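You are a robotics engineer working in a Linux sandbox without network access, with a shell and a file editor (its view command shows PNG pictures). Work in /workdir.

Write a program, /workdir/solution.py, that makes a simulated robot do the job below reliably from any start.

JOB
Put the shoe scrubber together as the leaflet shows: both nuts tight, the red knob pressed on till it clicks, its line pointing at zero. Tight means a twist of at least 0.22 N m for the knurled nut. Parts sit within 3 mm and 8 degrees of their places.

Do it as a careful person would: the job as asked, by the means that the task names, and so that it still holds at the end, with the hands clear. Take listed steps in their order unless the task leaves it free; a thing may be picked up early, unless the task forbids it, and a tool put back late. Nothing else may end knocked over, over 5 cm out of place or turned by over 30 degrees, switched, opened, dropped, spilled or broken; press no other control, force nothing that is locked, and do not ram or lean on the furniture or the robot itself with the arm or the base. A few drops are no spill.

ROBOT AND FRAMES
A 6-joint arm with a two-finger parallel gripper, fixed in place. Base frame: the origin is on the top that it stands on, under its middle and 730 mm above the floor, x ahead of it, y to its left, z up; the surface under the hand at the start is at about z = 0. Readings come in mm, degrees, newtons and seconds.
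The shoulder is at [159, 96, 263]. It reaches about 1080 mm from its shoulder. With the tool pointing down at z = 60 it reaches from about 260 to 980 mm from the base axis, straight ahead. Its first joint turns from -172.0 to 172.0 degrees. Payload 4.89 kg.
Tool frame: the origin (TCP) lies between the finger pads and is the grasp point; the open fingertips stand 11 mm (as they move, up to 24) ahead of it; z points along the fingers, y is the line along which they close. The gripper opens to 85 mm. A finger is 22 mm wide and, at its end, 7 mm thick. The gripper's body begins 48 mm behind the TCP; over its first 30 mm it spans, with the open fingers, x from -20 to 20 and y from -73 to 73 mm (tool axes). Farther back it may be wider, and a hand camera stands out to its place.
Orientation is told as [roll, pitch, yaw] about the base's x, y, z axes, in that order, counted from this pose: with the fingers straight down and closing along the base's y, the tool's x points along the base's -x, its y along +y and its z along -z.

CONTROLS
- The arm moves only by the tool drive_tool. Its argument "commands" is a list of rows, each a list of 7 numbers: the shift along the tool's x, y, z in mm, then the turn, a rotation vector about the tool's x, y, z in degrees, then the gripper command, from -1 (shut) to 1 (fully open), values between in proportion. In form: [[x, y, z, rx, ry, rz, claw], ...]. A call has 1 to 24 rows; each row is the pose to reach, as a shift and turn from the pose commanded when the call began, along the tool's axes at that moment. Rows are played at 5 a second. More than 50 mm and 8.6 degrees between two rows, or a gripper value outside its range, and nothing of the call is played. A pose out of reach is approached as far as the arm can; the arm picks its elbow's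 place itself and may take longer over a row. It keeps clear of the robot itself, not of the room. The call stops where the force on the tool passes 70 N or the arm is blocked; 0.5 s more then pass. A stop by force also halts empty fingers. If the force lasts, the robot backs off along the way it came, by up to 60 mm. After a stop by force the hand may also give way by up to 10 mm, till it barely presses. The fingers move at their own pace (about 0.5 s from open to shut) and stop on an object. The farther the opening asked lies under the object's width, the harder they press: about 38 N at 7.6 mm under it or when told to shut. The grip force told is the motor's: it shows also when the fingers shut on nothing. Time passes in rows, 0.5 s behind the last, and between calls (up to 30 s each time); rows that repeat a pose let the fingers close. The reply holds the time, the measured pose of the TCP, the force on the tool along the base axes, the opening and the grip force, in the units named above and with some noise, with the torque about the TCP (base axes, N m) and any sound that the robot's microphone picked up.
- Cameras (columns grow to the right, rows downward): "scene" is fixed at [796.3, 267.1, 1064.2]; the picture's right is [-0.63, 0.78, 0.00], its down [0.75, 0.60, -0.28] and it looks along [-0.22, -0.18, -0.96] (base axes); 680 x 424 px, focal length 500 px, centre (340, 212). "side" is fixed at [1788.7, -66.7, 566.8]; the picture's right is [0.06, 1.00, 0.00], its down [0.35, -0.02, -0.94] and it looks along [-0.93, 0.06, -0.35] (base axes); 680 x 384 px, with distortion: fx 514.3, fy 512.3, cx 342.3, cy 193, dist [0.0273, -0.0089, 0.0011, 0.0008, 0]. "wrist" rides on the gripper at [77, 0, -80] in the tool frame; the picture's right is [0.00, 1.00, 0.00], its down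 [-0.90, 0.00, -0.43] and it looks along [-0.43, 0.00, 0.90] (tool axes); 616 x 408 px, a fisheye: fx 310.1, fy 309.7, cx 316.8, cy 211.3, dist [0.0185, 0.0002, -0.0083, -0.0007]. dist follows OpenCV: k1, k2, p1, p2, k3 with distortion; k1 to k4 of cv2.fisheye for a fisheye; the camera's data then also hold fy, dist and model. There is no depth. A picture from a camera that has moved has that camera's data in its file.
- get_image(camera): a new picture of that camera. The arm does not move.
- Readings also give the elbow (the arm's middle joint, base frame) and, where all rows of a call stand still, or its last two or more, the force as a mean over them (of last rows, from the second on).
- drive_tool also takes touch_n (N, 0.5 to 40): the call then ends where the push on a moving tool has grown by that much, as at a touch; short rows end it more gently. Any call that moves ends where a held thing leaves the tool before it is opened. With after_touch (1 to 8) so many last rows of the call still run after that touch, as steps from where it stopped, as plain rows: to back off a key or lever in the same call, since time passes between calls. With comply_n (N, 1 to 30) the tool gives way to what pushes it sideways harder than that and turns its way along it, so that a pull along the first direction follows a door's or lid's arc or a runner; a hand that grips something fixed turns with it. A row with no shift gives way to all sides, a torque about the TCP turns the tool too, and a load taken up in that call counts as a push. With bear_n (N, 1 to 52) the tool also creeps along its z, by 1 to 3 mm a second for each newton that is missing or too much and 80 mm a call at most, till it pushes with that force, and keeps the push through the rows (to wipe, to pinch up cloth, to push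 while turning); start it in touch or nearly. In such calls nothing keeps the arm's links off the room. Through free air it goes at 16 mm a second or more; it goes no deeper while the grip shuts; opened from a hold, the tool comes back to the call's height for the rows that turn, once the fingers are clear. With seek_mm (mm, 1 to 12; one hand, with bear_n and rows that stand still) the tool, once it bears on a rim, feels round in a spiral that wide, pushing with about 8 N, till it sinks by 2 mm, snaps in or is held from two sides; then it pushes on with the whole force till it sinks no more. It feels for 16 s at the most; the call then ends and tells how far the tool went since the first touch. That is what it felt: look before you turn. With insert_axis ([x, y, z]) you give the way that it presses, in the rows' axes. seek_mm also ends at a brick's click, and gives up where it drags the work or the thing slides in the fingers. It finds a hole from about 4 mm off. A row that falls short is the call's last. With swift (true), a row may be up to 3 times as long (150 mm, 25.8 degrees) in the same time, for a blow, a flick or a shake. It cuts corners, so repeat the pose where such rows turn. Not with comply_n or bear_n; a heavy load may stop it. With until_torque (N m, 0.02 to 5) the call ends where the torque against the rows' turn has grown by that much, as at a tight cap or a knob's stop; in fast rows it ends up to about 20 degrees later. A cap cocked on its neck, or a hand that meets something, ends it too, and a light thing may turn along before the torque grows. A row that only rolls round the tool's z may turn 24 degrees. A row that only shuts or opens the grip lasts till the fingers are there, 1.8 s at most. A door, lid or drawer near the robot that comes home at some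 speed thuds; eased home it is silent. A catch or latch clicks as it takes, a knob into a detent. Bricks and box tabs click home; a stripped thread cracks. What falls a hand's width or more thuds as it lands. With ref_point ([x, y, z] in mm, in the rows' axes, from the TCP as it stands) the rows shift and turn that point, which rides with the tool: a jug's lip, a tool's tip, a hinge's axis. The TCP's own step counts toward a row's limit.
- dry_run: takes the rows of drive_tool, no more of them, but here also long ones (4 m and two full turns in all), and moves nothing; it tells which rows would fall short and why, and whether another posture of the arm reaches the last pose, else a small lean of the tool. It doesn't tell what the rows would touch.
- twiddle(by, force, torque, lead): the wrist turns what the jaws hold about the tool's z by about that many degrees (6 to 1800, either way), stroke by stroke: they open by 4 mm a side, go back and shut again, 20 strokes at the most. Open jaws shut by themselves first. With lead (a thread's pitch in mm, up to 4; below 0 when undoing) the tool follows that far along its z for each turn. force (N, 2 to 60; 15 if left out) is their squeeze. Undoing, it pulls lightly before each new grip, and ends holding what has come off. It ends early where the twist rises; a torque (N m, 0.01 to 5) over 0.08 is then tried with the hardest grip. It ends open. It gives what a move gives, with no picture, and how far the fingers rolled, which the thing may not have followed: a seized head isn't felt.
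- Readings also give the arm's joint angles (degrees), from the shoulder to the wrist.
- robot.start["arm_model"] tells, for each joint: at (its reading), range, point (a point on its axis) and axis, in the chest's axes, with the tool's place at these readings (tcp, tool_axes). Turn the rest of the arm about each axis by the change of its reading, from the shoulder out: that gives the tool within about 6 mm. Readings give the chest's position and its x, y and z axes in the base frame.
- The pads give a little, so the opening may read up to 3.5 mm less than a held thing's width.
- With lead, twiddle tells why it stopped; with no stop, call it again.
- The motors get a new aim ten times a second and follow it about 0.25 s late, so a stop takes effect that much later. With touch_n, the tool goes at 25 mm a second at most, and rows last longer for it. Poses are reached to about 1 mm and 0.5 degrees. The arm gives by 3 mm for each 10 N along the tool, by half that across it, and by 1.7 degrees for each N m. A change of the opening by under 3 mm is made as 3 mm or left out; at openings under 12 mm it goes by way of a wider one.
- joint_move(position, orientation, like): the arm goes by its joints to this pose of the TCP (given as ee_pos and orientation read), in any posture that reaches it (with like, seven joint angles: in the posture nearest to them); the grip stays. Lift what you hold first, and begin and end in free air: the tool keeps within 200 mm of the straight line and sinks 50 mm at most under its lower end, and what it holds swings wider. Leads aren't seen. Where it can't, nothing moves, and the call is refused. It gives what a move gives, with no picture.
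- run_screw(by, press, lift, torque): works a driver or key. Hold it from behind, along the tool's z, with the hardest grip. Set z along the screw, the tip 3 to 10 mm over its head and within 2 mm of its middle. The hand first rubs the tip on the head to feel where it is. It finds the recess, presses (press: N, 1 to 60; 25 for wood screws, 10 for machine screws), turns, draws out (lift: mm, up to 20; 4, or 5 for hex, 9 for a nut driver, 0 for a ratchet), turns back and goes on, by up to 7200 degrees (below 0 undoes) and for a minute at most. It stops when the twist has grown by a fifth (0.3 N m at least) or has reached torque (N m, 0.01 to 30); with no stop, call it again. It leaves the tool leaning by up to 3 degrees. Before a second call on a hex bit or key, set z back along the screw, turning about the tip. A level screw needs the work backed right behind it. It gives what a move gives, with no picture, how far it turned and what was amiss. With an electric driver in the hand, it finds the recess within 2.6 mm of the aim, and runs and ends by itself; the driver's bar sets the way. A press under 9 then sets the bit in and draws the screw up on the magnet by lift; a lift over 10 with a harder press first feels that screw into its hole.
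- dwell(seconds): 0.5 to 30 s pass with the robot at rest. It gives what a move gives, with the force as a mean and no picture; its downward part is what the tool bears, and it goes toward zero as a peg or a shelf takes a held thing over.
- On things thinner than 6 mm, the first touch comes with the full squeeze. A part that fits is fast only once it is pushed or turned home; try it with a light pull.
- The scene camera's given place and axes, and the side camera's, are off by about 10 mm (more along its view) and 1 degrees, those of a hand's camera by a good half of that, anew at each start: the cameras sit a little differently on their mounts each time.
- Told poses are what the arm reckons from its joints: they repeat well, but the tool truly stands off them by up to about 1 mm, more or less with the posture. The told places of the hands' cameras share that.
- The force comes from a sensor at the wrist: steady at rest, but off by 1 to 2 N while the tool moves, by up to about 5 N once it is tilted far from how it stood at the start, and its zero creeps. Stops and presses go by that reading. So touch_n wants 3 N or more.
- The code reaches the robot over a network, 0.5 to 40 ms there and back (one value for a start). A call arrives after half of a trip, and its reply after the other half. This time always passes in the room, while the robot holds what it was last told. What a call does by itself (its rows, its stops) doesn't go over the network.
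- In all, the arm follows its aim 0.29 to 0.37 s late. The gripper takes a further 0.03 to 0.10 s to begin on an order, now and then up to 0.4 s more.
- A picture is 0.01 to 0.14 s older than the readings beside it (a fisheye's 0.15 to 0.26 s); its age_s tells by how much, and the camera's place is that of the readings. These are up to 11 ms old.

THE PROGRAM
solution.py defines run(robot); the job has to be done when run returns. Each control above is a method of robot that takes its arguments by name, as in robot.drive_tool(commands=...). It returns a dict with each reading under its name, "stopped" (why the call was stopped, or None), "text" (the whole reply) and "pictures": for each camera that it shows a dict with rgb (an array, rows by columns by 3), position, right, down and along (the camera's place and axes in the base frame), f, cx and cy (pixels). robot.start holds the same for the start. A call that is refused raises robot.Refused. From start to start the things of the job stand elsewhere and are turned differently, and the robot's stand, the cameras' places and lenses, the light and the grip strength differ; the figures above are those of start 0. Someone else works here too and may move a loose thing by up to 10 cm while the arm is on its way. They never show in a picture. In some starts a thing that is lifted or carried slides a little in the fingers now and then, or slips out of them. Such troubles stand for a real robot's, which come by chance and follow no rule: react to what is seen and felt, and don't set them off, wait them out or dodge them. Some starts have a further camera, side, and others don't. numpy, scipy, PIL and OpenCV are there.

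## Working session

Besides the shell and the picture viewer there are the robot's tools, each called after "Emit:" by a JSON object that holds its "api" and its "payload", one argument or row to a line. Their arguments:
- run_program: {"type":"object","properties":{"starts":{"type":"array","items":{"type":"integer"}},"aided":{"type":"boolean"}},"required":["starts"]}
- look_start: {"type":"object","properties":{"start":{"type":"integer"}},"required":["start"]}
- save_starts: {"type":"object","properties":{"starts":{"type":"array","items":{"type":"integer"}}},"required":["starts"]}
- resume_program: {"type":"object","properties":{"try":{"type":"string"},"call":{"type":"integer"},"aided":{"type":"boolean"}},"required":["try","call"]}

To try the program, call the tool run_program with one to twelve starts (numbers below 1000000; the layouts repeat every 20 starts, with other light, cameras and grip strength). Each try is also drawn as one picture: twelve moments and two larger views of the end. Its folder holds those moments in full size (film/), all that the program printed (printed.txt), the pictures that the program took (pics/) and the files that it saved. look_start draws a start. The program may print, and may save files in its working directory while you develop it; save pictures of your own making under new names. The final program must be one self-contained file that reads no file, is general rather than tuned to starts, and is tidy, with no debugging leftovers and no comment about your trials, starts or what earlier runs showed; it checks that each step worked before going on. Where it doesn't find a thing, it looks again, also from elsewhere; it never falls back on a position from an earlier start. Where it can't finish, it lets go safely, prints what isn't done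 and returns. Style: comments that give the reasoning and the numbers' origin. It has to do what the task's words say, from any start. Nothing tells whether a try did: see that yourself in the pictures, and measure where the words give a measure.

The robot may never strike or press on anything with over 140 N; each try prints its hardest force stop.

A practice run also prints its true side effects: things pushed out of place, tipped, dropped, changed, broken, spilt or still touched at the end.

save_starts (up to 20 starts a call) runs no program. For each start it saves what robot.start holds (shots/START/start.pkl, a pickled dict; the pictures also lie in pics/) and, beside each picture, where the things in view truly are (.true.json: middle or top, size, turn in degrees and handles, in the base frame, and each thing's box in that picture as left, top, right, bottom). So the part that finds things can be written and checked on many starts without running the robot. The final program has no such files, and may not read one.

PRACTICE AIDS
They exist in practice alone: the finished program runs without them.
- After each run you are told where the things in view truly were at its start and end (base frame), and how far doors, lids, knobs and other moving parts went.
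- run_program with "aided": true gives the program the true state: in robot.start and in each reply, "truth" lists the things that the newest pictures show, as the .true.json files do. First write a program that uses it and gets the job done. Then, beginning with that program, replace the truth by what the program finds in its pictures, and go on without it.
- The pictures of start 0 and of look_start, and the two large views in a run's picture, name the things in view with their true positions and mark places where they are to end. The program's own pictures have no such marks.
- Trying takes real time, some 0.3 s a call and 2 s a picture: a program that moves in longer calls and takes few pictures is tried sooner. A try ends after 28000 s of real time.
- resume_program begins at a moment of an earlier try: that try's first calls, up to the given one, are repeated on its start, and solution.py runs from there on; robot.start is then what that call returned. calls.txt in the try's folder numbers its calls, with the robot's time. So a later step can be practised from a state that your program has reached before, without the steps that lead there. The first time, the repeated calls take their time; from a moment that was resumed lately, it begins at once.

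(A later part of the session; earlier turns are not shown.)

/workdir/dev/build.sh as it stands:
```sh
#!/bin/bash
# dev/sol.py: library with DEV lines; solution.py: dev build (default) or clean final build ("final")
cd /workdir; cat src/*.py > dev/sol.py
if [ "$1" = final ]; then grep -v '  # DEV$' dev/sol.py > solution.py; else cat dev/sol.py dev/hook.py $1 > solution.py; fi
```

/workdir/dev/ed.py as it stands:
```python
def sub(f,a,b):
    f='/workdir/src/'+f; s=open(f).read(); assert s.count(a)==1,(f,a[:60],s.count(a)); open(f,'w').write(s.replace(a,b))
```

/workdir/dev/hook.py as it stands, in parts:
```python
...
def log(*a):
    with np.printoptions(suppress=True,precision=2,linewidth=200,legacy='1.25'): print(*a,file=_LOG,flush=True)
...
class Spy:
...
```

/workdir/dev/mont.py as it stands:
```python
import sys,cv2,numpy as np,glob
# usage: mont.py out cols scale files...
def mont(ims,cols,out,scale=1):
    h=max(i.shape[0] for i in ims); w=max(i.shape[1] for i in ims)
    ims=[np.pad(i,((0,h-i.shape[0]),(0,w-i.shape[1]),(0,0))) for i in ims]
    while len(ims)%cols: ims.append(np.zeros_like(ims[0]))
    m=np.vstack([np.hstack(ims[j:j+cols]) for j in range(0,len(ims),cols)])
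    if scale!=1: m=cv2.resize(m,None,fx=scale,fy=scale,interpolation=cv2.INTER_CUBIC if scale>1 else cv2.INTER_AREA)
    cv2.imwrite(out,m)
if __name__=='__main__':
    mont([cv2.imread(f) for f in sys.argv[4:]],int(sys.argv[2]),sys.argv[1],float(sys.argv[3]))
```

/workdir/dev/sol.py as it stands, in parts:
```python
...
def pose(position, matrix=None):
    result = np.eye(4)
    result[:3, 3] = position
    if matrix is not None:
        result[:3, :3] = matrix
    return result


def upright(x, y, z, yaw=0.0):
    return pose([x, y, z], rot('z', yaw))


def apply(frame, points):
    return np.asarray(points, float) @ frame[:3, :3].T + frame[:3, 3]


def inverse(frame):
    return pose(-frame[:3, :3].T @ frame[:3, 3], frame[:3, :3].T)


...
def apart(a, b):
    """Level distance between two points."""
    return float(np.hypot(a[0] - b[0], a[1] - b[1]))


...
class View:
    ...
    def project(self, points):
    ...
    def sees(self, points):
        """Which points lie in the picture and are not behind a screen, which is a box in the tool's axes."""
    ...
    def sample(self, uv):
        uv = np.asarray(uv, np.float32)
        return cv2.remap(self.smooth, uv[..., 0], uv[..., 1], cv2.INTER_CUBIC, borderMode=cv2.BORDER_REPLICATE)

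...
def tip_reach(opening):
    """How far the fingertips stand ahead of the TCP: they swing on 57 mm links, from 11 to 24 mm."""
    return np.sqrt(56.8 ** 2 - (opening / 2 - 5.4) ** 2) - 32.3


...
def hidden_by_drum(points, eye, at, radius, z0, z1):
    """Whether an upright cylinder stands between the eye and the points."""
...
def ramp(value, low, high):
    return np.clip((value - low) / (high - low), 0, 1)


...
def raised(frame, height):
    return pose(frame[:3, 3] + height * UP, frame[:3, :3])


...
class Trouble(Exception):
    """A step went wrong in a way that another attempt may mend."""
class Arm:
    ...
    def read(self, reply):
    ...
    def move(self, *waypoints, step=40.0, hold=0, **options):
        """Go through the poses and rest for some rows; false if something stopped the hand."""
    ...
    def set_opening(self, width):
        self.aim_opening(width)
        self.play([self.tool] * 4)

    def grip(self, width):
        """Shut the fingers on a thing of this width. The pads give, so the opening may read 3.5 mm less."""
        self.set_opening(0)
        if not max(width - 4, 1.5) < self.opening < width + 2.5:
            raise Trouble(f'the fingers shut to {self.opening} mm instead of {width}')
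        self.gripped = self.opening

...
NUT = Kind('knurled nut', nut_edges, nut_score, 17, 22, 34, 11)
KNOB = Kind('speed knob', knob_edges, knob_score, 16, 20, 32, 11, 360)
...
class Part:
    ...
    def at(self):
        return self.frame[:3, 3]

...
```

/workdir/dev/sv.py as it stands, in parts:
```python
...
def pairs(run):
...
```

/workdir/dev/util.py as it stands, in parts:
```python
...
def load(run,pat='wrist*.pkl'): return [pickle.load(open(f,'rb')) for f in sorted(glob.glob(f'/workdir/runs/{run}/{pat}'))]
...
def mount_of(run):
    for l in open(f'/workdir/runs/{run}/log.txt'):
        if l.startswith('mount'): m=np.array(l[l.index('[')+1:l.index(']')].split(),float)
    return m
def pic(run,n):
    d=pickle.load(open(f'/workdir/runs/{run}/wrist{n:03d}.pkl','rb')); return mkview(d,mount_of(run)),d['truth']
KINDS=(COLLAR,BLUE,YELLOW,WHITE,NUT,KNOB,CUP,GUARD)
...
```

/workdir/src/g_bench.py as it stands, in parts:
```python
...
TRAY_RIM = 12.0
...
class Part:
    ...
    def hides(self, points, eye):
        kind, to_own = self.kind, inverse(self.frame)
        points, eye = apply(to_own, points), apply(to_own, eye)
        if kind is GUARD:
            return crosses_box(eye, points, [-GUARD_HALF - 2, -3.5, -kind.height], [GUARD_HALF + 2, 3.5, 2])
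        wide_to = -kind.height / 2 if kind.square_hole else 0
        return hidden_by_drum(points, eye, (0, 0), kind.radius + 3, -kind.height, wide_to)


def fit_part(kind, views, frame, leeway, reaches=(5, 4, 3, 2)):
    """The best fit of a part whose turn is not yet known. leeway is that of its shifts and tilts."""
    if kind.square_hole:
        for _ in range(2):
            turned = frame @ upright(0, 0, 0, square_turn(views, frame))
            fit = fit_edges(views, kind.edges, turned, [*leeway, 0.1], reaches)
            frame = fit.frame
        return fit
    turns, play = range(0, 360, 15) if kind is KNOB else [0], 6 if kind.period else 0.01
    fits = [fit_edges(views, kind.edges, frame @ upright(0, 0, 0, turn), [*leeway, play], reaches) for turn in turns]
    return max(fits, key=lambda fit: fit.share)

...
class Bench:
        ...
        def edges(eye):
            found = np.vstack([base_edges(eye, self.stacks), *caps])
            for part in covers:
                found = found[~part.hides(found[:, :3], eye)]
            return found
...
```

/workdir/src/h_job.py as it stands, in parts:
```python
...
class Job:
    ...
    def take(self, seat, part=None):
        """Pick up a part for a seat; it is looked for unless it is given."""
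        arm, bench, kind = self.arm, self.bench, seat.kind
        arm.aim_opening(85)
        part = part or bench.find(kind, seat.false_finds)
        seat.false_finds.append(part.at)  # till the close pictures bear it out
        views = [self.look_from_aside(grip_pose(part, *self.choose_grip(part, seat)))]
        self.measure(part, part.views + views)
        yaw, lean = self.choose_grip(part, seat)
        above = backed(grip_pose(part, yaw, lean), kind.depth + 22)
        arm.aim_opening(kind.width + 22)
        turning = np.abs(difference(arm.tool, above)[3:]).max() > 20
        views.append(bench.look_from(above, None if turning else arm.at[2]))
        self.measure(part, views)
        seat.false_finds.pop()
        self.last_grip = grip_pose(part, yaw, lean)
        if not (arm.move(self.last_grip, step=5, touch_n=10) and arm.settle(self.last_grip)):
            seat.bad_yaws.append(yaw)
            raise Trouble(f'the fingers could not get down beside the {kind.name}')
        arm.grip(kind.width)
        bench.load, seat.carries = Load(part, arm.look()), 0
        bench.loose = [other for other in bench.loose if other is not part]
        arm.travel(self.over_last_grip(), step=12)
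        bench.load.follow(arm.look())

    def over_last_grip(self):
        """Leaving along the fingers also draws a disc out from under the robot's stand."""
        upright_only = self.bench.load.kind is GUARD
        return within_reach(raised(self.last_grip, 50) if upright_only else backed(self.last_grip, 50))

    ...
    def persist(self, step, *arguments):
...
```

View /workdir/runs/041_start280/film.png

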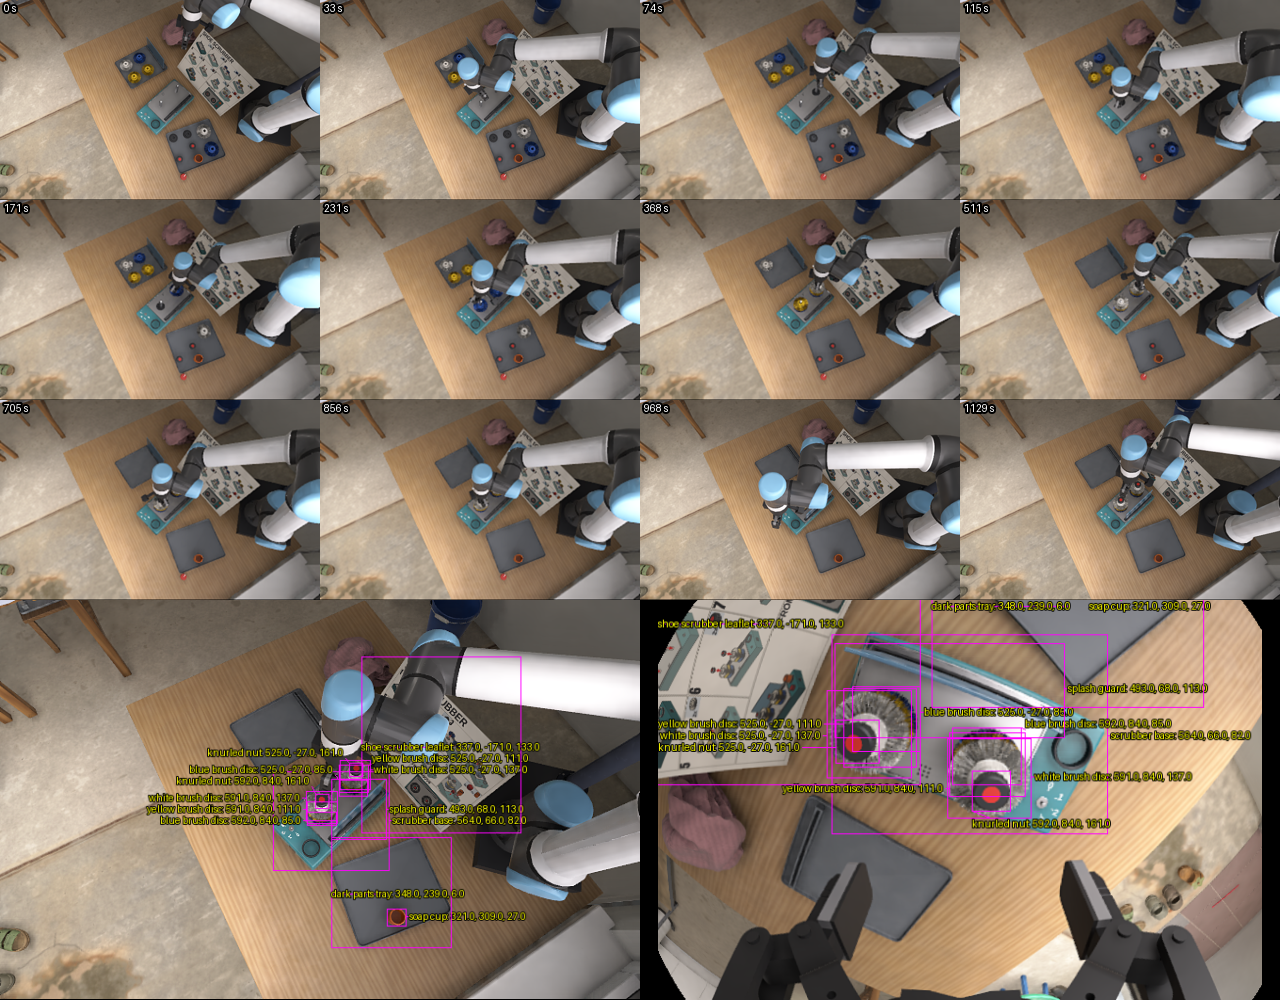

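```bash
cd /workdir/dev; cat > sl.py <<'E'
# true slides: the part's true place in the tool's frame, picture to picture, between gripping and the feed
from util import *
import os,re,collections
N=collections.Counter()
for run in sorted(os.listdir('/workdir/runs')):
    if run[:3] not in('020','023','029','036','037','040','041'): continue
    try: mount_of(run)
    except Exception: continue
    kind=None;last=None;ref=None;out=[]
    for l in open(f'/workdir/runs/{run}/log.txt'):
        if 'PIC wrist' in l: last=int(l.split('wrist')[1])
        if l.startswith('grip '): kind=[k for k in KINDS if k.name in l][0]
        if l.startswith(('gripped','held')):
            d=pickle.load(open(f'/workdir/runs/{run}/wrist{last:03d}.pkl','rb')); tool=pose(d['p'],d['R'])
            T=[t for t in d['truth'] or [] if t['name']==kind.name]
            if not T: continue
            t=min(T,key=lambda t:np.linalg.norm(np.array(t['centre'])-d['p'])); p=apply(inverse(tool),t['centre'])
            if np.linalg.norm(p)>80: continue
            if l.startswith('gripped'): ref=p;k=0;N[kind.name]+=1
            elif ref is not None:
                k+=1
                if np.linalg.norm(p-ref)>2.6 or t['tilt']>4: out.append(f'{kind.name[:6]}#{last}/{k}{(p-ref).round(0)}t{t["tilt"]}')
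                ref=p
    s=open(f'/workdir/runs/{run}/log.txt').read().count('slipped')
    if out or s: print(run,'slips',s,*out)
print(N)
E
python3 sl.py
```

```text
020_start124 slips 0 blue b#45/2[-2. -0.  2.]t1 splash#119/4[-3. -1. -2.]t6
020_start129 slips 0 splash#113/4[-3.  0. -2.]t6
023_start136 slips 0 blue b#36/2[0. 0. 3.]t1 knurle#90/1[-0. -0.  0.]t9
023_start143 slips 0 blue b#47/3[-0.  1. -1.]t5
023_start147 slips 0 white #86/2[-2.  1.  5.]t1
029_start176 slips 0 knurle#89/1[ 0.  0. -0.]t9 soap c#130/2[ 0.  0. -3.]t0
029_start182 slips 0 yellow#68/2[-0. -0.  3.]t1
029_start183 slips 0 blue b#36/2[ 0. -1.  3.]t1 yellow#54/1[ 0. -0.  6.]t0 yellow#55/2[ 0. -0.  3.]t1
029_start185 slips 0 soap c#184/2[-0. -0. -6.]t0
036_start205 slips 0 splash#114/2[ 1. -0.  3.]t2 splash#115/3[1. 0. 4.]t5 splash#118/4[2. 0. 3.]t7
037_start211 slips 0 blue b#49/2[-0. -1.  4.]t1
037_start225 slips 0 blue b#49/2[-3.  0. -0.]t0
037_start228 slips 0 knurle#90/2[-0. -0. -4.]t1
037_start229 slips 1
040_start264 slips 1 blue b#45/2[-1. -1.  3.]t1 blue b#46/3[ 1. -0.  3.]t2 splash#113/2[ 1. -0.  3.]t2
040_start307 slips 1 white #81/2[-5. -0.  3.]t3 white #82/3[ 1. -0.  0.]t6 splash#114/2[2. 1. 5.]t3
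040_start312 slips 1 yellow#70/1[ 0. -0. -1.]t14 white #89/2[-2. -1.  3.]t0
040_start316 slips 0 knurle#89/1[ 0. -0.  0.]t9
040_start341 slips 2 blue b#35/2[ 0. -1.  4.]t0
041_start276 slips 0 knurle#89/1[ 0.  0. -0.]t10
041_start280 slips 1 yellow#63/2[-0.  1.  6.]t1
041_start296 slips 0 knurle#93/1[ 0. -0.  0.]t10
Counter({'seal collar': 121, 'blue brush disc': 118, 'yellow brush disc': 118, 'white brush disc': 115, 'knurled nut': 109, 'splash guard': 59, 'speed knob': 54, 'soap cup': 51})
```

```bash
cd /workdir/dev; ls; grep -l "resum\|def run" *.py | head -20; sed -n 408,416p ../runs/041_start280/calls.txt | cut -c1-150
```

```text
build.sh
cal0.py
cast.py
cupx.py
e1.py
e2.py
ed.py
evalbase.py
evalfind.py
evalguard.py
evknob.py
evsurvey.py
ex1.py
ex2.py
ex3.py
ex4.py
ex5.py
ex6.py
ex7.py
ex7a.py
ex8.py
exc.py
exflip.py
exg.py
exp_held.py
expo.py
exs.py
feeds.py
gz.py
hook.py
inject.py
kinsim.py
kinsim_things.py
leaf.py
leafmap.py
lg.sh
lib0.py
measure_base.py
measure_part.py
mont.py
nonut.py
nw.py
ortho0.py
post.py
r2.py
replay.py
rs.py
seen.py
sh.py
sl.py
slides.py
sol.py
stats.py
summ.py
sv.py
sv2.py
sv3.py
t1.py
t172.py
t2.py
t3.py
tb.py
tb2.py
trueheld.py
util.py
v1.py
w1.py
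w2.py
w3.py
w4.py
w5.py
w6.py
w7.py
w8.py
wb.py
ex1.py
ex3.py
ex4.py
ex5.py
ex6.py
ex7.py
ex7a.py
ex8.py
exc.py
exflip.py
exg.py
exs.py
sol.py
408 924.4 s drive_tool
409 924.4 s get_image
410 928.5 s drive_tool
411 928.5 s get_image
412 931.1 s drive_tool
413 931.1 s get_image
414 932.5 s dry_run
415 932.5 s dry_run
416 936.5 s drive_tool
```

```bash
cd /workdir/dev; cat rs.py; echo ------; cat exs.py | head -40; sed -n 430,437p ../runs/040_start341/calls.txt; grep -n "#43[0-6] " ../runs/040_start341/log.txt | cut -c1-150
```

```text
import pickle,re,sys
o=pickle.load(open(sys.argv[1]+'/scan.pkl','rb'))
lasts=list(range(-165,166,15))
rows={}
for (c,r,z),t in o.items():
    m=re.search(r'short: row ([\d, ]+) \(row \d+: ([^;]*); short by ([\d.]+) mm and ([\d.]+)',t['text'])
    if m:
        k=int(m.group(1).split(',')[0]); s=f"{lasts[k-1]-float(m.group(4)):5.0f}/{float(m.group(3)):<3.0f}{'b' if 'body' in m.group(2) else '?'}"
    else: s='   ok     '
    rows.setdefault((c,r),[]).append(s)
print('z 130 160 185 210 235 260')
for k,v in rows.items(): print(k,' '.join(v))
------

def run(robot):
    import pickle
    robot=Spy(robot); arm=Arm(robot)
    def P(r,z,last,lean=0):
        at=AXIS+r*heading(12)+z*UP
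        t=hand_pose(at,facing_yaw(at)-last,0)
        return t
    arm.move(within_reach(at_height(arm.tool,330)))
    arm.move(P(300,330,-165)); arm.move(P(240,300,-165),hold=3)
    out={}
    lasts=list(range(-165,166,15))
    for claw in (1.0,-0.2):
      arm.claw=claw; arm.play([arm.tool]*4)
      for r in (197,203,209,215,222,230,240,255):
        for z in (130,160,185,210,235,260):
            if claw<0 and r not in (203,215): continue
            t=robot.r.dry_run(commands=arm.rows([P(r,z,l) for l in lasts]))
            out[claw,r,z]={k:v for k,v in t.items() if k not in ('pictures','truth')}
    pickle.dump(out,open('scan.pkl','wb'))
    print(out[1.0,203,185]['text'][:1500])
430 973.5 s get_image
431 978.2 s drive_tool
432 980.3 s drive_tool
433 980.3 s get_image
434 983.0 s drive_tool
435 983.0 s get_image
436 984.8 s dry_run
437 984.8 s dry_run
658:  #430 PIC wrist115
661:  #431 drive 20  t 978.2 [417.8, 364.3, 329.6] [0.0, 0.1, 26.4] F [-0.2, 0.0, -0.1] Tz -0.02 w 85.1 0.1 j 30.3 2.5 3.9  
662:  #432 drive 7  t 980.3 [378.7, 395.8, 329.4] [0.0, 0.1, 41.0] F [-0.29, -0.11, -0.29] Tz -0.02 w 85.1 0.0 j 35.9 2.2 -5.0  
663:  #433 PIC wrist116
664:  #434 drive 10  t 983.0 [319.4, 462.9, 329.8] [0.0, 0.2, 41.0] F [0.05, -0.6, 0.05] Tz -0.01 w 85.1 0.0 j 46.1 5.3 5.1  
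665:  #435 PIC wrist117
669:  #436 dry every row is in reach
```

```bash
cd /workdir/dev; python3 - <<'E'
from ed import sub
sub('h_job.py',"""            raise Trouble(f'the fingers could not get down beside the {kind.name}')
        arm.grip(kind.width)
""","""            raise Trouble(f'the fingers could not get down beside the {kind.name}')
        if kind in (NUT, KNOB):
            self.reach_deeper(part)
        arm.grip(kind.width)
""")
sub('h_job.py','''    def over_last_grip(self):
''','''    def reach_deeper(self, part):
        """Above any tray's rim the fingers have little of a low part. Nearly shut, they feel on down its sides."""
        arm, kind = self.arm, part.kind
        # With 2.5 mm to spare on each side, no rim fits between a finger and the part.
        arm.set_opening(kind.width + 5)
        tips = apply(arm.tool, [0, 0, tip_reach(kind.width)])
        if not arm.move(raised(arm.tool, part.at[2] - kind.height + 4 - tips[2]), step=2, hold=2, touch_n=5):
            arm.move(raised(arm.tool, 1.5), hold=2)
        self.last_grip = arm.tool

    def over_last_grip(self):
''')
E
cat > res.py <<'E'

RUN='041_start280'; FROM=11
def run(robot):
    robot=Spy(robot); job=Job(robot); b=job.bench
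    for l in open(f'/workdir/runs/{RUN}/log.txt'):
        if l.startswith('mount'):
            job.arm.mount=np.array(l[l.index('[')+1:l.index(']')].split(),float)
            r=l[l.index('base [')+6:]; b.base=upright(*map(float,r[:r.index(']')].split()),float(r[r.index(']')+1:].split()[0]))
    for seat in job.to_do[:FROM]:
        if seat.kind.square_hole: b.stacks[seat.spindle]=seat.home
        elif seat.spindle is None: b.seated[seat.kind]=upright(*seat.at,seat.home)
    job.to_do=job.to_do[FROM:]
    b.loose=[Part(KNOB,upright(376,420,20))] if '280' in RUN else [Part(KNOB,upright(349,430,20))]
    b.table=np.array([[0,-900],[1000,-900],[1000,900],[0,900]],np.float32)
    def nofind(kind): yield from [(p.at,0) for p in b.loose if p.kind is kind]
    b.spots_for=nofind
    try: job.persist(job.attempt,job.to_do[0])
    except Unfinished as e: print(e)
E
./build.sh dev/res.py; sed -n 400,409p ../runs/041_start280/calls.txt;  grep -n "#40[3-9] " ../runs/041_start280/log.txt | cut -c1-150
```

```text
400 911.2 s drive_tool
401 913.3 s drive_tool
402 914.5 s drive_tool
403 916.4 s drive_tool
404 918.0 s drive_tool
405 919.7 s drive_tool
406 921.5 s drive_tool
407 921.5 s dry_run
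408 924.4 s drive_tool
409 924.4 s get_image
616:  #403 drive 4  t 916.4 [482.7, 50.9, 166.3] [-0.1, 0.0, 59.1] F [-1.22, 0.6, 0.0] Tz -0.02 w 7.9 0.0 j -11.5 3.8 -70.6  
617:  #404 drive 4  t 918.0 [482.7, 50.9, 166.3] [-0.1, 0.0, 59.1] F [-1.18, 0.59, -0.06] Tz -0.02 w 18.2 0.1 j -11.5 3.8 -70.6  
618:  #405 drive 5  t 919.7 [483.5, 51.1, 234.4] [0.0, 0.2, 59.1] F [-1.28, 0.36, -0.34] Tz -0.02 w 18.2 0.0 j -11.3 -3.4 -70.4  
619:  #406 drive 4  t 921.5 [483.5, 51.1, 234.4] [0.0, 0.2, 59.1] F [-0.98, 0.31, -0.56] Tz -0.02 w 85.1 0.0 j -11.3 -3.4 -70.4  
620:  #407 dry every row is in reach
621:  #408 drive 11  t 924.4 [492.4, 68.4, 237.9] [0.1, 0.3, 103.8] F [-1.13, 0.35, -0.36] Tz -0.05 w 85.1 0.0 j -8.7 -2.0 -112.5  
622:  #409 PIC wrist110
```

Emit:
{"api": "resume_program", "payload": {
  "try": "041_start280",
  "call": 409,
  "aided": true
}}

```text
start 280: the program ran to its end; ended at 971 s after 30 calls; force stops 0; side effects: scrub knob on the floor; picture: runs/042_start280/film.png
truly, at the start (base frame, mm): scrubber base middle [565.0, 65.0, 82.0], turned 59.0 degrees; seal collar middle [402.0, 192.0, 11.0], turned 135.0 degrees; blue brush disc middle [819.0, -223.0, 17.0], turned 150.0 degrees; yellow brush disc middle [809.0, -76.0, 17.0], turned 130.0 degrees; white brush disc middle [314.0, 151.0, 17.0], turned 145.0 degrees; seal collar middle [475.0, 234.0, 11.0], turned -11.0 degrees; blue brush disc middle [253.0, 238.0, 17.0], turned 110.0 degrees; yellow brush disc middle [740.0, -152.0, 17.0], turned 143.0 degrees; white brush disc middle [887.0, -147.0, 17.0], turned 116.0 degrees; splash guard middle [718.0, -256.0, 59.0], turned 138.0 degrees; soap cup middle [321.0, 309.0, 27.0], turned 125.0 degrees; knurled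 nut middle [361.0, 251.0, 15.0], turned 125.0 degrees; knurled nut middle [416.0, 339.0, 15.0], turned 62.0 degrees; speed knob middle [376.0, 420.0, 10.0], turned 152.0 degrees; shoe scrubber leaflet middle [337.0, -171.0, 133.0], turned 141.0 degrees; dark brush tray middle [793.0, -173.0, 9.0], turned 138.0 degrees
truly, at the end (base frame, mm): scrubber base middle [564.0, 66.0, 82.0], turned 59.0 degrees; seal collar middle [525.0, -28.0, 65.0], turned 148.0 degrees; blue brush disc middle [592.0, 84.0, 85.0], turned 147.0 degrees; yellow brush disc middle [591.0, 84.0, 111.0], turned 149.0 degrees; white brush disc middle [525.0, -27.0, 137.0], turned 149.0 degrees; seal collar middle [591.0, 84.0, 65.0], turned -31.0 degrees; blue brush disc middle [525.0, -27.0, 85.0], turned 61.0 degrees; yellow brush disc middle [525.0, -27.0, 111.0], turned 148.0 degrees; white brush disc middle [591.0, 84.0, 137.0], turned 149.0 degrees; splash guard middle [493.0, 68.0, 113.0], turned -121.0 degrees; soap cup middle [321.0, 309.0, 27.0], turned 125.0 degrees; knurled nut middle [592.0, 84.0, 161.0], turned 147.0 degrees; knurled nut middle [525.0, -27.0, 161.0], turned 1.0 degrees; speed knob middle [1507.0, 1187.0, -720.0], turned 24.0 degrees
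Attempt 1: the part slipped out of the fingers.
no speed knob was found
```

```bash
cd /workdir; cut -c1-230 runs/042_start280/log.txt | sed -n 8,40p
```

```text
grip speed knob 8 345 0 10
  #6 dry every row is in reach
  #7 drive 17  t 936.6 [388.0, 468.1, 146.2] [-0.1, 0.2, -14.9] F [-1.03, 0.7, -0.08] Tz -0.02 w 85.1 0.1 j 41.4 23.2 56.3  
  #8 PIC wrist002
measure [375.95 420.34  19.94] 150.5 0.92 tilted 1.7 0.88 newest 0.81 ERR [-0.1  0.3 -0.1] yaw -1 tilt 0
  #9 dry every row is in reach
grip speed knob 8 345 0 10
  #10 drive 10  t 940.1 [376.2, 420.5, 70.4] [-0.1, 0.2, -14.9] F [-0.94, 0.58, -0.12] Tz -0.01 w 54.1 0.0 j 38.3 27.3 53.2  
  #11 PIC wrist003
measure [375.97 420.44  19.62] 151.3 0.89 tilted 0.7 0.88 newest 0.93 ERR [-0.   0.4 -0.4] yaw -1 tilt 0
  #12 drive 7 {'touch_n': 10} t 942.5 [376.1, 420.7, 37.4] [0.1, -0.2, -14.9] F [-0.7, 0.4, 0.2] Tz -0.02 w 54.1 0.0 j 38.4 31.7 53.3  
  #13 drive 4  t 944.1 [376.1, 420.7, 37.3] [0.1, -0.2, -15.4] F [-0.82, 0.56, 0.2] Tz -0.03 w 37.3 0.0 j 38.4 31.7 53.8  
  #14 drive 8 {'touch_n': 5} t 945.5 [375.8, 420.6, 34.6] [0.0, -0.2, -15.4] F [-0.5, 0.2, 0.8] Tz 0.0 w 37.3 0.1 j 38.4 32.1 53.8 STOP stopped in row 4: the force on the tool changed by as much as was asked; the commanded pos 
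  #15 drive 3  t 946.7 [375.8, 420.6, 35.6] [0.1, -0.2, -15.4] F [-0.85, 0.67, -0.2] Tz -0.01 w 37.3 0.1 j 38.4 31.9 53.8  
  #16 drive 4  t 948.4 [375.8, 420.6, 35.7] [0.1, -0.2, -15.4] F [-0.94, 0.68, -0.09] Tz -0.03 w 31.7 43.1 j 38.4 31.9 53.8  
  #17 PIC wrist004
gripped [-0.05 -0.5  -0.   -0.   -0.    1.89] 0.78 ERR [ 0.3 -0.1 -0.4] yaw 1 tilt 0
  #18 drive 8  t 950.8 [375.9, 420.3, 85.8] [0.1, -0.2, -15.4] F [-0.95, 0.3, -0.9] Tz -0.01 w 31.7 43.3 j 38.4 25.2 53.8  
  #19 PIC wrist005
held [ 0.03 -0.49 -0.43  0.27  0.31  0.  ] 0.95 0.95 ERR [ 0.5  0.  -0.7] yaw 1 tilt 0
  #20 drive 22  t 955.1 [657.9, 162.6, 235.5] [0.2, 0.1, -105.7] F [-0.8, 1.2, -0.5] Tz -0.02 w 0.0 33.3 j 2.7 21.6 108.4 STOP stopped in row 18: the held thing left the tool; the commanded pose is now the measured on {'heard': 't
TROUBLE the part slipped out of the fingers
  #21 drive 4  t 956.8 [658.0, 162.5, 235.4] [0.2, 0.1, -105.7] F [-0.95, 0.89, -0.4] Tz -0.01 w 15.8 0.0 j 2.7 21.6 108.4  {'heard': 'thud, thud'}
  #22 drive 4  t 958.2 [658.0, 162.5, 235.4] [0.2, 0.1, -105.7] F [-0.95, 0.86, -0.44] Tz -0.01 w 15.8 0.0 j 2.7 21.6 108.4  
  #23 drive 21  t 963.1 [558.5, 21.1, 330.2] [0.0, 0.0, -7.9] F [-0.71, 0.64, -0.28] Tz -0.02 w 15.8 0.0 j -13.2 0.8 -5.2  
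  #24 PIC wrist006
  #25 drive 8  t 965.3 [570.7, 110.2, 329.9] [0.0, 0.0, -7.9] F [-0.79, 0.55, -0.23] Tz -0.03 w 15.8 0.1 j -2.7 4.1 5.3  
  #26 PIC wrist007
refind_base [564.5   66.06  -0.35] 59.01212153665943 0.9647435897435898 312
  #27 drive 8  t 968.9 [660.2, 118.1, 330.1] [-0.1, 0.1, 2.9] F [-0.89, 0.5, -0.24] Tz -0.01 w 85.1 0.1 j -1.5 16.1 -4.3  
  #28 PIC wrist008
  #29 drive 8  t 971.1 [655.7, 207.4, 329.8] [0.0, 0.1, 2.8] F [-0.97, 0.43, -0.36] Tz -0.01 w 85.1 0.1 j 7.0 18.7 4.1  
  #30 PIC wrist009
```

```bash
cd /workdir/dev; sed -i 's/^    try: job.persist/    job.to_do[0].bad_yaws=[345]\n    try: job.persist/' res.py; ./build.sh dev/res.py; cat > w9.py <<'E'
from util import *
run=sys.argv[1]
ims=[pickle.load(open(f'/workdir/runs/{run}/wrist{int(n):03d}.pkl','rb'))['pic']['rgb'][...,::-1] for n in sys.argv[2:]]
cv2.imwrite('/workdir/tmp/a.png',np.hstack(ims))
E
python3 w9.py 042_start280 2 3 4
```

```text
(no output)
```

View /workdir/tmp/a.png

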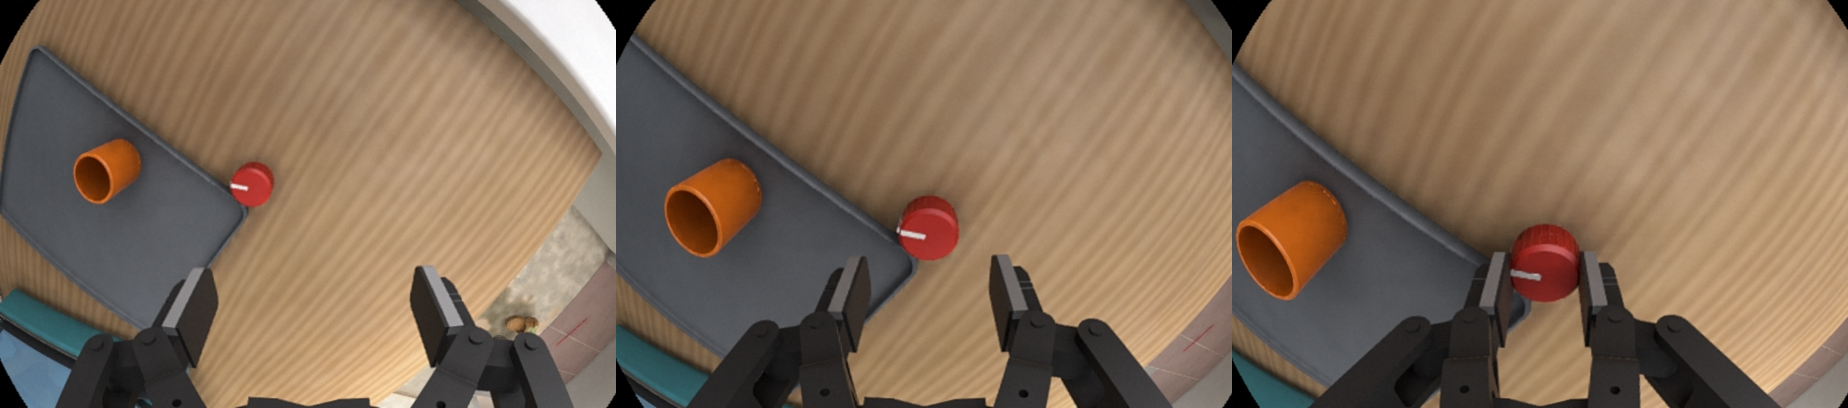

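```bash
cd /workdir/dev; sed -i 's/job.to_do\[0\].bad_yaws=\[345\]/job.choose_grip=lambda *a:(305,0)/' res.py; ./build.sh dev/res.py
```

```text
(no output)
```

Emit:
{"api": "resume_program", "payload": {
  "try": "041_start280",
  "call": 409,
  "aided": true
}}

```text
start 280: the program ran to its end; ended at 999 s after 44 calls; force stops 0; side effects: none; picture: runs/043_start280/film.png
truly, at the start (base frame, mm): scrubber base middle [565.0, 65.0, 82.0], turned 59.0 degrees; seal collar middle [402.0, 192.0, 11.0], turned 135.0 degrees; blue brush disc middle [819.0, -223.0, 17.0], turned 150.0 degrees; yellow brush disc middle [809.0, -76.0, 17.0], turned 130.0 degrees; white brush disc middle [314.0, 151.0, 17.0], turned 145.0 degrees; seal collar middle [475.0, 234.0, 11.0], turned -11.0 degrees; blue brush disc middle [253.0, 238.0, 17.0], turned 110.0 degrees; yellow brush disc middle [740.0, -152.0, 17.0], turned 143.0 degrees; white brush disc middle [887.0, -147.0, 17.0], turned 116.0 degrees; splash guard middle [718.0, -256.0, 59.0], turned 138.0 degrees; soap cup middle [321.0, 309.0, 27.0], turned 125.0 degrees; knurled nut middle [361.0, 251.0, 15.0], turned 125.0 degrees; knurled nut middle [416.0, 339.0, 15.0], turned 62.0 degrees; speed knob middle [376.0, 420.0, 10.0], turned 152.0 degrees; shoe scrubber leaflet middle [337.0, -171.0, 133.0], turned 141.0 degrees; dark brush tray middle [793.0, -173.0, 9.0], turned 138.0 degrees
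truly, at the end (base frame, mm): scrubber base middle [564.0, 66.0, 82.0], turned 59.0 degrees; seal collar middle [525.0, -28.0, 65.0], turned 148.0 degrees; blue brush disc middle [592.0, 84.0, 85.0], turned 147.0 degrees; yellow brush disc middle [591.0, 84.0, 111.0], turned 149.0 degrees; white brush disc middle [525.0, -27.0, 137.0], turned 149.0 degrees; seal collar middle [591.0, 84.0, 65.0], turned -31.0 degrees; blue brush disc middle [525.0, -27.0, 85.0], turned 61.0 degrees; yellow brush disc middle [525.0, -27.0, 111.0], turned 148.0 degrees; white brush disc middle [591.0, 84.0, 137.0], turned 149.0 degrees; splash guard middle [493.0, 68.0, 113.0], turned -121.0 degrees; soap cup middle [321.0, 309.0, 27.0], turned 125.0 degrees; knurled nut middle [592.0, 84.0, 161.0], turned 147.0 degrees; knurled nut middle [525.0, -27.0, 161.0], turned 1.0 degrees; speed knob middle [662.0, 151.0, 70.0], turned 58.0 degrees; dark parts tray middle [348.0, 239.0, 6.0], turned 125.0 degrees; dark brush tray middle [793.0, -173.0, 9.0], turned 138.0 degrees
```

```bash
cd /workdir; cut -c1-230 runs/043_start280/log.txt | sed -n 12,60p
```

```text
  #9 PIC wrist003
measure [376.09 420.52  19.92] 151.2 0.84 tilted 1.8 0.86 newest 0.86 ERR [ 0.1  0.5 -0.1] yaw -1 tilt 0
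  #10 drive 7 {'touch_n': 10} t 943.0 [375.5, 421.0, 36.7] [0.0, -0.1, -55.3] F [-0.9, 0.5, 0.1] Tz -0.02 w 54.1 0.0 j 38.4 31.8 93.7  
  #11 drive 3  t 944.3 [376.8, 420.3, 37.8] [0.1, 0.4, -54.7] F [-0.94, 0.63, -0.04] Tz -0.01 w 54.1 0.1 j 38.0 31.6 92.8  
  #12 drive 3  t 945.5 [375.8, 420.1, 36.6] [0.0, -0.1, -55.2] F [-0.63, 0.53, -0.03] Tz 0.01 w 54.1 0.0 j 38.3 31.8 93.5  
  #13 drive 4  t 947.2 [375.8, 420.1, 36.6] [0.0, -0.1, -55.2] F [-0.58, 0.57, -0.08] Tz 0.0 w 37.3 0.1 j 38.3 31.8 93.5  
  #14 drive 7 {'touch_n': 5} t 949.2 [375.6, 419.8, 27.1] [0.0, -0.1, -55.2] F [-0.98, 0.66, 0.25] Tz -0.03 w 37.3 0.0 j 38.3 33.1 93.5  
  #15 drive 4  t 950.8 [375.6, 419.8, 27.2] [0.0, -0.1, -55.2] F [-0.9, 0.58, 0.74] Tz -0.02 w 31.7 43.3 j 38.3 33.0 93.5  
  #16 PIC wrist004
gripped [-0.33 -0.28 -0.   -0.   -0.    2.48] 0.83 ERR [ 0.5  0.6 -0.1] yaw 2 tilt 0
  #17 drive 8  t 953.3 [375.9, 420.5, 77.2] [0.0, -0.1, -55.2] F [-1.36, 0.55, -0.76] Tz -0.05 w 31.7 43.0 j 38.3 26.4 93.6  
  #18 PIC wrist005
held [ 0.4   0.58  0.2  -0.11 -0.21  0.17] 1.0 1.0 ERR [ 0.2 -0.   0.1] yaw 2 tilt 0
  #19 drive 22  t 958.5 [662.6, 152.3, 218.8] [0.1, -0.7, -148.0] F [-0.67, 0.37, -0.35] Tz -0.03 w 31.7 42.7 j 1.9 23.2 149.9  
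  #20 PIC wrist006
held [ 0.27  0.08  1.43  0.91 -0.22  0.42] 0.86 0.86 ERR [ 0.1 -0.8 -0.9] yaw 3 tilt 1
follow_base [-0.4  -0.04 -0.03  0.05] 0.88 99
  #21 drive 20 {'touch_n': 12.0} t 963.3 [661.7, 152.5, 120.7] [0.8, 0.0, -148.5] F [-1.4, 0.3, 0.2] Tz -0.01 w 31.7 42.6 j 2.0 30.8 150.5  
  #22 drive 6 {'touch_n': 12.0} t 965.1 [661.5, 151.3, 106.2] [0.8, 0.0, -149.0] F [-0.73, 0.49, 0.06] Tz -0.01 w 31.7 42.8 j 1.9 32.1 150.9  
  #23 PIC wrist007
held [ 0.43 -0.32  0.48 -0.63 -0.25  0.03] 0.86 0.86 ERR [0.5 0.4 0. ] yaw 3 tilt 1
follow_base [-0.41 -0.13  0.02 -0.  ] 0.77 26
  #24 drive 3  t 966.5 [661.7, 151.4, 104.8] [0.7, -0.5, -148.4] F [-0.92, 0.5, 0.03] Tz -0.01 w 31.7 42.4 j 2.0 32.4 150.4  
  #25 drive 8 {'touch_n': 12.0} t 968.9 [662.0, 151.0, 86.5] [0.6, -0.9, -149.0] F [-0.7, 0.7, 0.3] Tz -0.01 w 31.7 43.3 j 2.0 34.3 150.9 STOP stopped in row 8: the force on the tool changed by as much as was asked; the commanded 
feed [ 0.  -0.8  0. ] [ 0.37 -0.68 81.21 -0.36] True
  #26 drive 4  t 970.5 [662.0, 151.0, 86.4] [0.6, -0.9, -148.9] F [-0.86, 0.48, -0.19] Tz -0.02 w 45.9 0.0 j 2.0 34.3 150.9  
  #27 drive 10 {'touch_n': 15} t 973.2 [662.1, 150.1, 122.1] [0.6, -0.9, -149.0] F [-0.87, 0.37, -0.82] Tz -0.04 w 45.9 0.0 j 1.9 30.9 150.9  
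  #28 drive 14  t 976.6 [662.1, 150.1, 235.2] [-0.2, 0.3, -104.7] F [-0.97, 0.37, -0.51] Tz -0.04 w 45.9 0.1 j 1.4 21.8 106.1  
  #29 drive 4  t 978.5 [662.1, 150.1, 235.2] [-0.2, 0.3, -104.7] F [-0.94, 0.39, -0.59] Tz -0.03 w 0.0 34.6 j 1.4 21.8 106.1  
  #30 drive 6  t 980.3 [662.3, 151.3, 123.6] [0.1, 0.0, -105.2] F [-0.73, 0.27, -0.25] Tz -0.02 w 0.0 34.3 j 1.6 30.5 106.9  
  #31 drive 12 {'touch_n': 5} t 982.7 [662.5, 151.3, 104.8] [0.1, 0.0, -105.2] F [-0.8, 0.8, 0.8] Tz 0.01 w 0.0 34.5 j 1.6 32.3 106.9 STOP stopped in row 9: the force on the tool changed by as much as was asked; the commanded pos 
felt 80.55730971682182 80.0
  #32 drive 3  t 984.0 [662.7, 151.3, 104.8] [0.1, 0.0, -105.2] F [-1.68, 0.67, 4.58] Tz 0.0 w 0.0 33.1 j 1.6 32.3 106.9  
press 2 [662.7 151.3 104.8] [-1.68  0.67  4.58] 
  #33 drive 3  t 985.2 [662.6, 151.3, 104.7] [0.3, 0.1, -105.2] F [-1.11, 1.14, 8.79] Tz -0.01 w 0.0 33.2 j 1.6 32.3 106.8  
press 4 [662.6 151.3 104.7] [-1.11  1.14  8.79] 
  #34 drive 3  t 986.4 [662.8, 151.3, 104.6] [0.1, 0.0, -105.2] F [-4.69, 0.56, 14.07] Tz 0.01 w 0.0 32.8 j 1.7 32.4 106.8  
press 6 [662.8 151.3 104.6] [-4.69  0.56 14.07] 
  #35 drive 3  t 987.7 [662.7, 151.3, 104.6] [0.3, 0.1, -105.2] F [-3.99, 1.09, 18.18] Tz 0.0 w 0.0 33.3 j 1.6 32.3 106.8  
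press 8 [662.7 151.3 104.6] [-3.99  1.09 18.18] 
  #36 drive 3  t 988.9 [662.7, 151.3, 104.5] [0.3, 0.1, -105.2] F [-5.2, 1.08, 22.59] Tz 0.01 w 0.0 33.0 j 1.6 32.4 106.8  
press 10 [662.7 151.3 104.5] [-5.2   1.08 22.59] 
  #37 drive 3  t 990.2 [662.9, 151.3, 104.3] [0.3, 0.0, -105.2] F [-6.24, 0.99, 27.11] Tz 0.01 w 0.0 33.2 j 1.6 32.4 106.8  
press 12 [662.9 151.3 104.3] [-6.24  0.99 27.11] 
  #38 drive 3  t 991.4 [662.5, 151.4, 103.8] [0.1, 0.0, -105.2] F [-9.69, 0.3, 30.05] Tz -0.01 w 0.0 33.1 j 1.7 32.5 106.9  {'heard': 'snap'}
press 14 [662.5 151.4 103.8] [-9.69  0.3  30.05] snap
  #39 drive 2  t 992.4 [662.0, 151.4, 114.7] [0.1, 0.0, -105.2] F [-0.9, 0.6, -0.4] Tz -0.04 w 0.0 34.2 j 1.7 31.3 106.9  
  #40 drive 7  t 994.5 [662.2, 151.4, 235.0] [0.1, 0.0, -105.2] F [-0.96, 0.51, -0.78] Tz -0.04 w 0.0 34.5 j 1.7 21.8 106.9  
  #41 drive 4  t 996.5 [662.3, 151.4, 234.9] [0.1, 0.0, -105.0] F [-0.81, 0.42, -0.83] Tz -0.04 w 85.1 0.0 j 1.7 21.8 106.6  
```

```bash
cd /workdir/dev; python3 - <<'E'
from ed import sub
sub('g_bench.py','''        return hidden_by_drum(points, eye, (0, 0), kind.radius + 3, -kind.height, wide_to)

''','''        return hidden_by_drum(points, eye, (0, 0), kind.radius + 3, -kind.height, wide_to)

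    def rim_beside(self, yaw):
        """From 0 to 1, how likely a tray's rim runs under either finger of a hand with this yaw: it shows as edges."""
        spreads = [0.0]
        for view, side in product(self.views, (-1, 1)):
            footprint = list(product(np.linspace(-12, 12, 13), side * (self.kind.radius + np.arange(2, 11, 2)), [0]))
            points = apply(upright(*self.at[:2], TRAY_RIM, yaw), footprint)
            points = points[view.sees(points) & ~self.hides(points, view.eye)]
            if len(points):
                spreads.append(np.log(view.sample(view.project(points)[None])[0].clip(0) + 8).std(0).max())
        return ramp(max(spreads), 0.05, 0.25)

''')
E
./build.sh; cat > rim.py <<'E'
from util import *
from sv import pairs
import os
runs=sorted(os.path.basename(d) for p in sys.argv[1:] for d in glob.glob('/workdir/runs/'+p))
done=set()
for run in runs:
    tray=None; P=pairs(run)
    for f in sorted(glob.glob(f'/workdir/runs/{run}/*.pkl'))[::5]:
        for t in pickle.load(open(f,'rb'))['truth'] or []:
            if t['name']=='dark parts tray': tray=t
        if tray: break
    if not tray: continue
    half=np.array(tray['size'][:2])/2; to=inverse(upright(*tray['centre'][:2],0,tray['yaw']))
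    for a,b,spot in P:
        (v,T),(w,_)=pic(run,a),pic(run,b)
        for t in T:
            k={'speed knob':KNOB,'knurled nut':NUT}.get(t['name']); c=np.array(t['centre'],float)
            key=(run,*np.round(c[:2]/20))
            if not k or c[2]>40 or apart(c,spot)>60 or key in done: continue
            done.add(key)
            part=Part(k,upright(*c[:2],c[2]+k.height/2),1,[v,w]); s='';r=''
            for yaw in range(0,180,15):
                fp=apply(to,apply(upright(*c[:2],0,yaw),list(product(np.linspace(-11,11,23),[q*(k.width/2+y) for q in(-1,1) for y in np.arange(2.5,10,1)],[0]))))
                d=(np.abs(fp[:,:2])-half).max(1); s+='X' if ((d<0)&(d>-4)).any() else '.'; r+=str(min(int(part.rim_beside(yaw)*10),9))
            print(run,k.name[:5],c[2],s,r) if 'X' in s or max(r)>'4' else 0
E
python3 rim.py '041*' '040*' '037*' '029*'
```

```text
029_start175 knurl 15.0 ..XXXXXXXXX. 069999999997
029_start176 knurl 13.0 .XXXXX.XXXXX 456799599864
029_start180 knurl 15.0 X....XXXXXXX 720069999999
029_start180 speed 10.0 XXXXXXX...XX 969999113499
029_start182 speed 14.0 XXXXXXXXXXXX 049999999996
029_start185 knurl 15.0 XXXXXXXX...X 999899990009
029_start185 speed 10.0 ............ 444568762233
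037_start209 knurl 15.0 ..XXXXXXXX.. 017999998500
037_start209 speed 14.0 XXX.....XXXX 999900049999
037_start211 knurl 15.0 XXXX.....XXX 999970007999
037_start213 knurl 15.0 ............ 467500001134
037_start213 speed 14.0 XXXX....XXXX 999900049999
037_start225 knurl 15.0 XXXXXXXX...X 999799990108
037_start225 speed 10.0 ............ 433457843333
037_start229 knurl 15.0 ..XXXXXXXX.. 014899996500
037_start229 speed 14.0 XXX.....XXXX 999800049999
037_start251 knurl 15.0 XXXX.....XXX 999990006999
037_start260 knurl 15.0 X....XXXXXXX 700037999999
037_start260 speed 10.0 XXXXXXX...XX 978999212289
040_start313 speed 14.0 XXXX....XXXX 999951399999
040_start315 knurl 15.0 ..XXXXXXXXX. 059999999976
040_start316 knurl 13.0 .XXXXX.XXXXX 567899599964
041_start179 knurl 15.0 XX...XXXXXXX 985047999999
041_start276 knurl 13.0 .XXXXX.XXXXX 445699599963
041_start280 knurl 15.0 X....XXXXXXX 810059999999
041_start280 speed 10.0 XXXXXXX...XX 968999212379
041_start296 knurl 13.0 .XXXXX.XXXXX 556798599975
041_start305 knurl 15.0 XXX.XXXXX.XX 999899991009
041_start305 speed 10.0 ............ 432479842233
041_start309 knurl 15.0 ..XXXXXXXX.. 024799997520
041_start309 speed 14.0 XXX.....XXXX 999600029999
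041_start313 speed 14.0 XXXX....XXXX 999950299999
```

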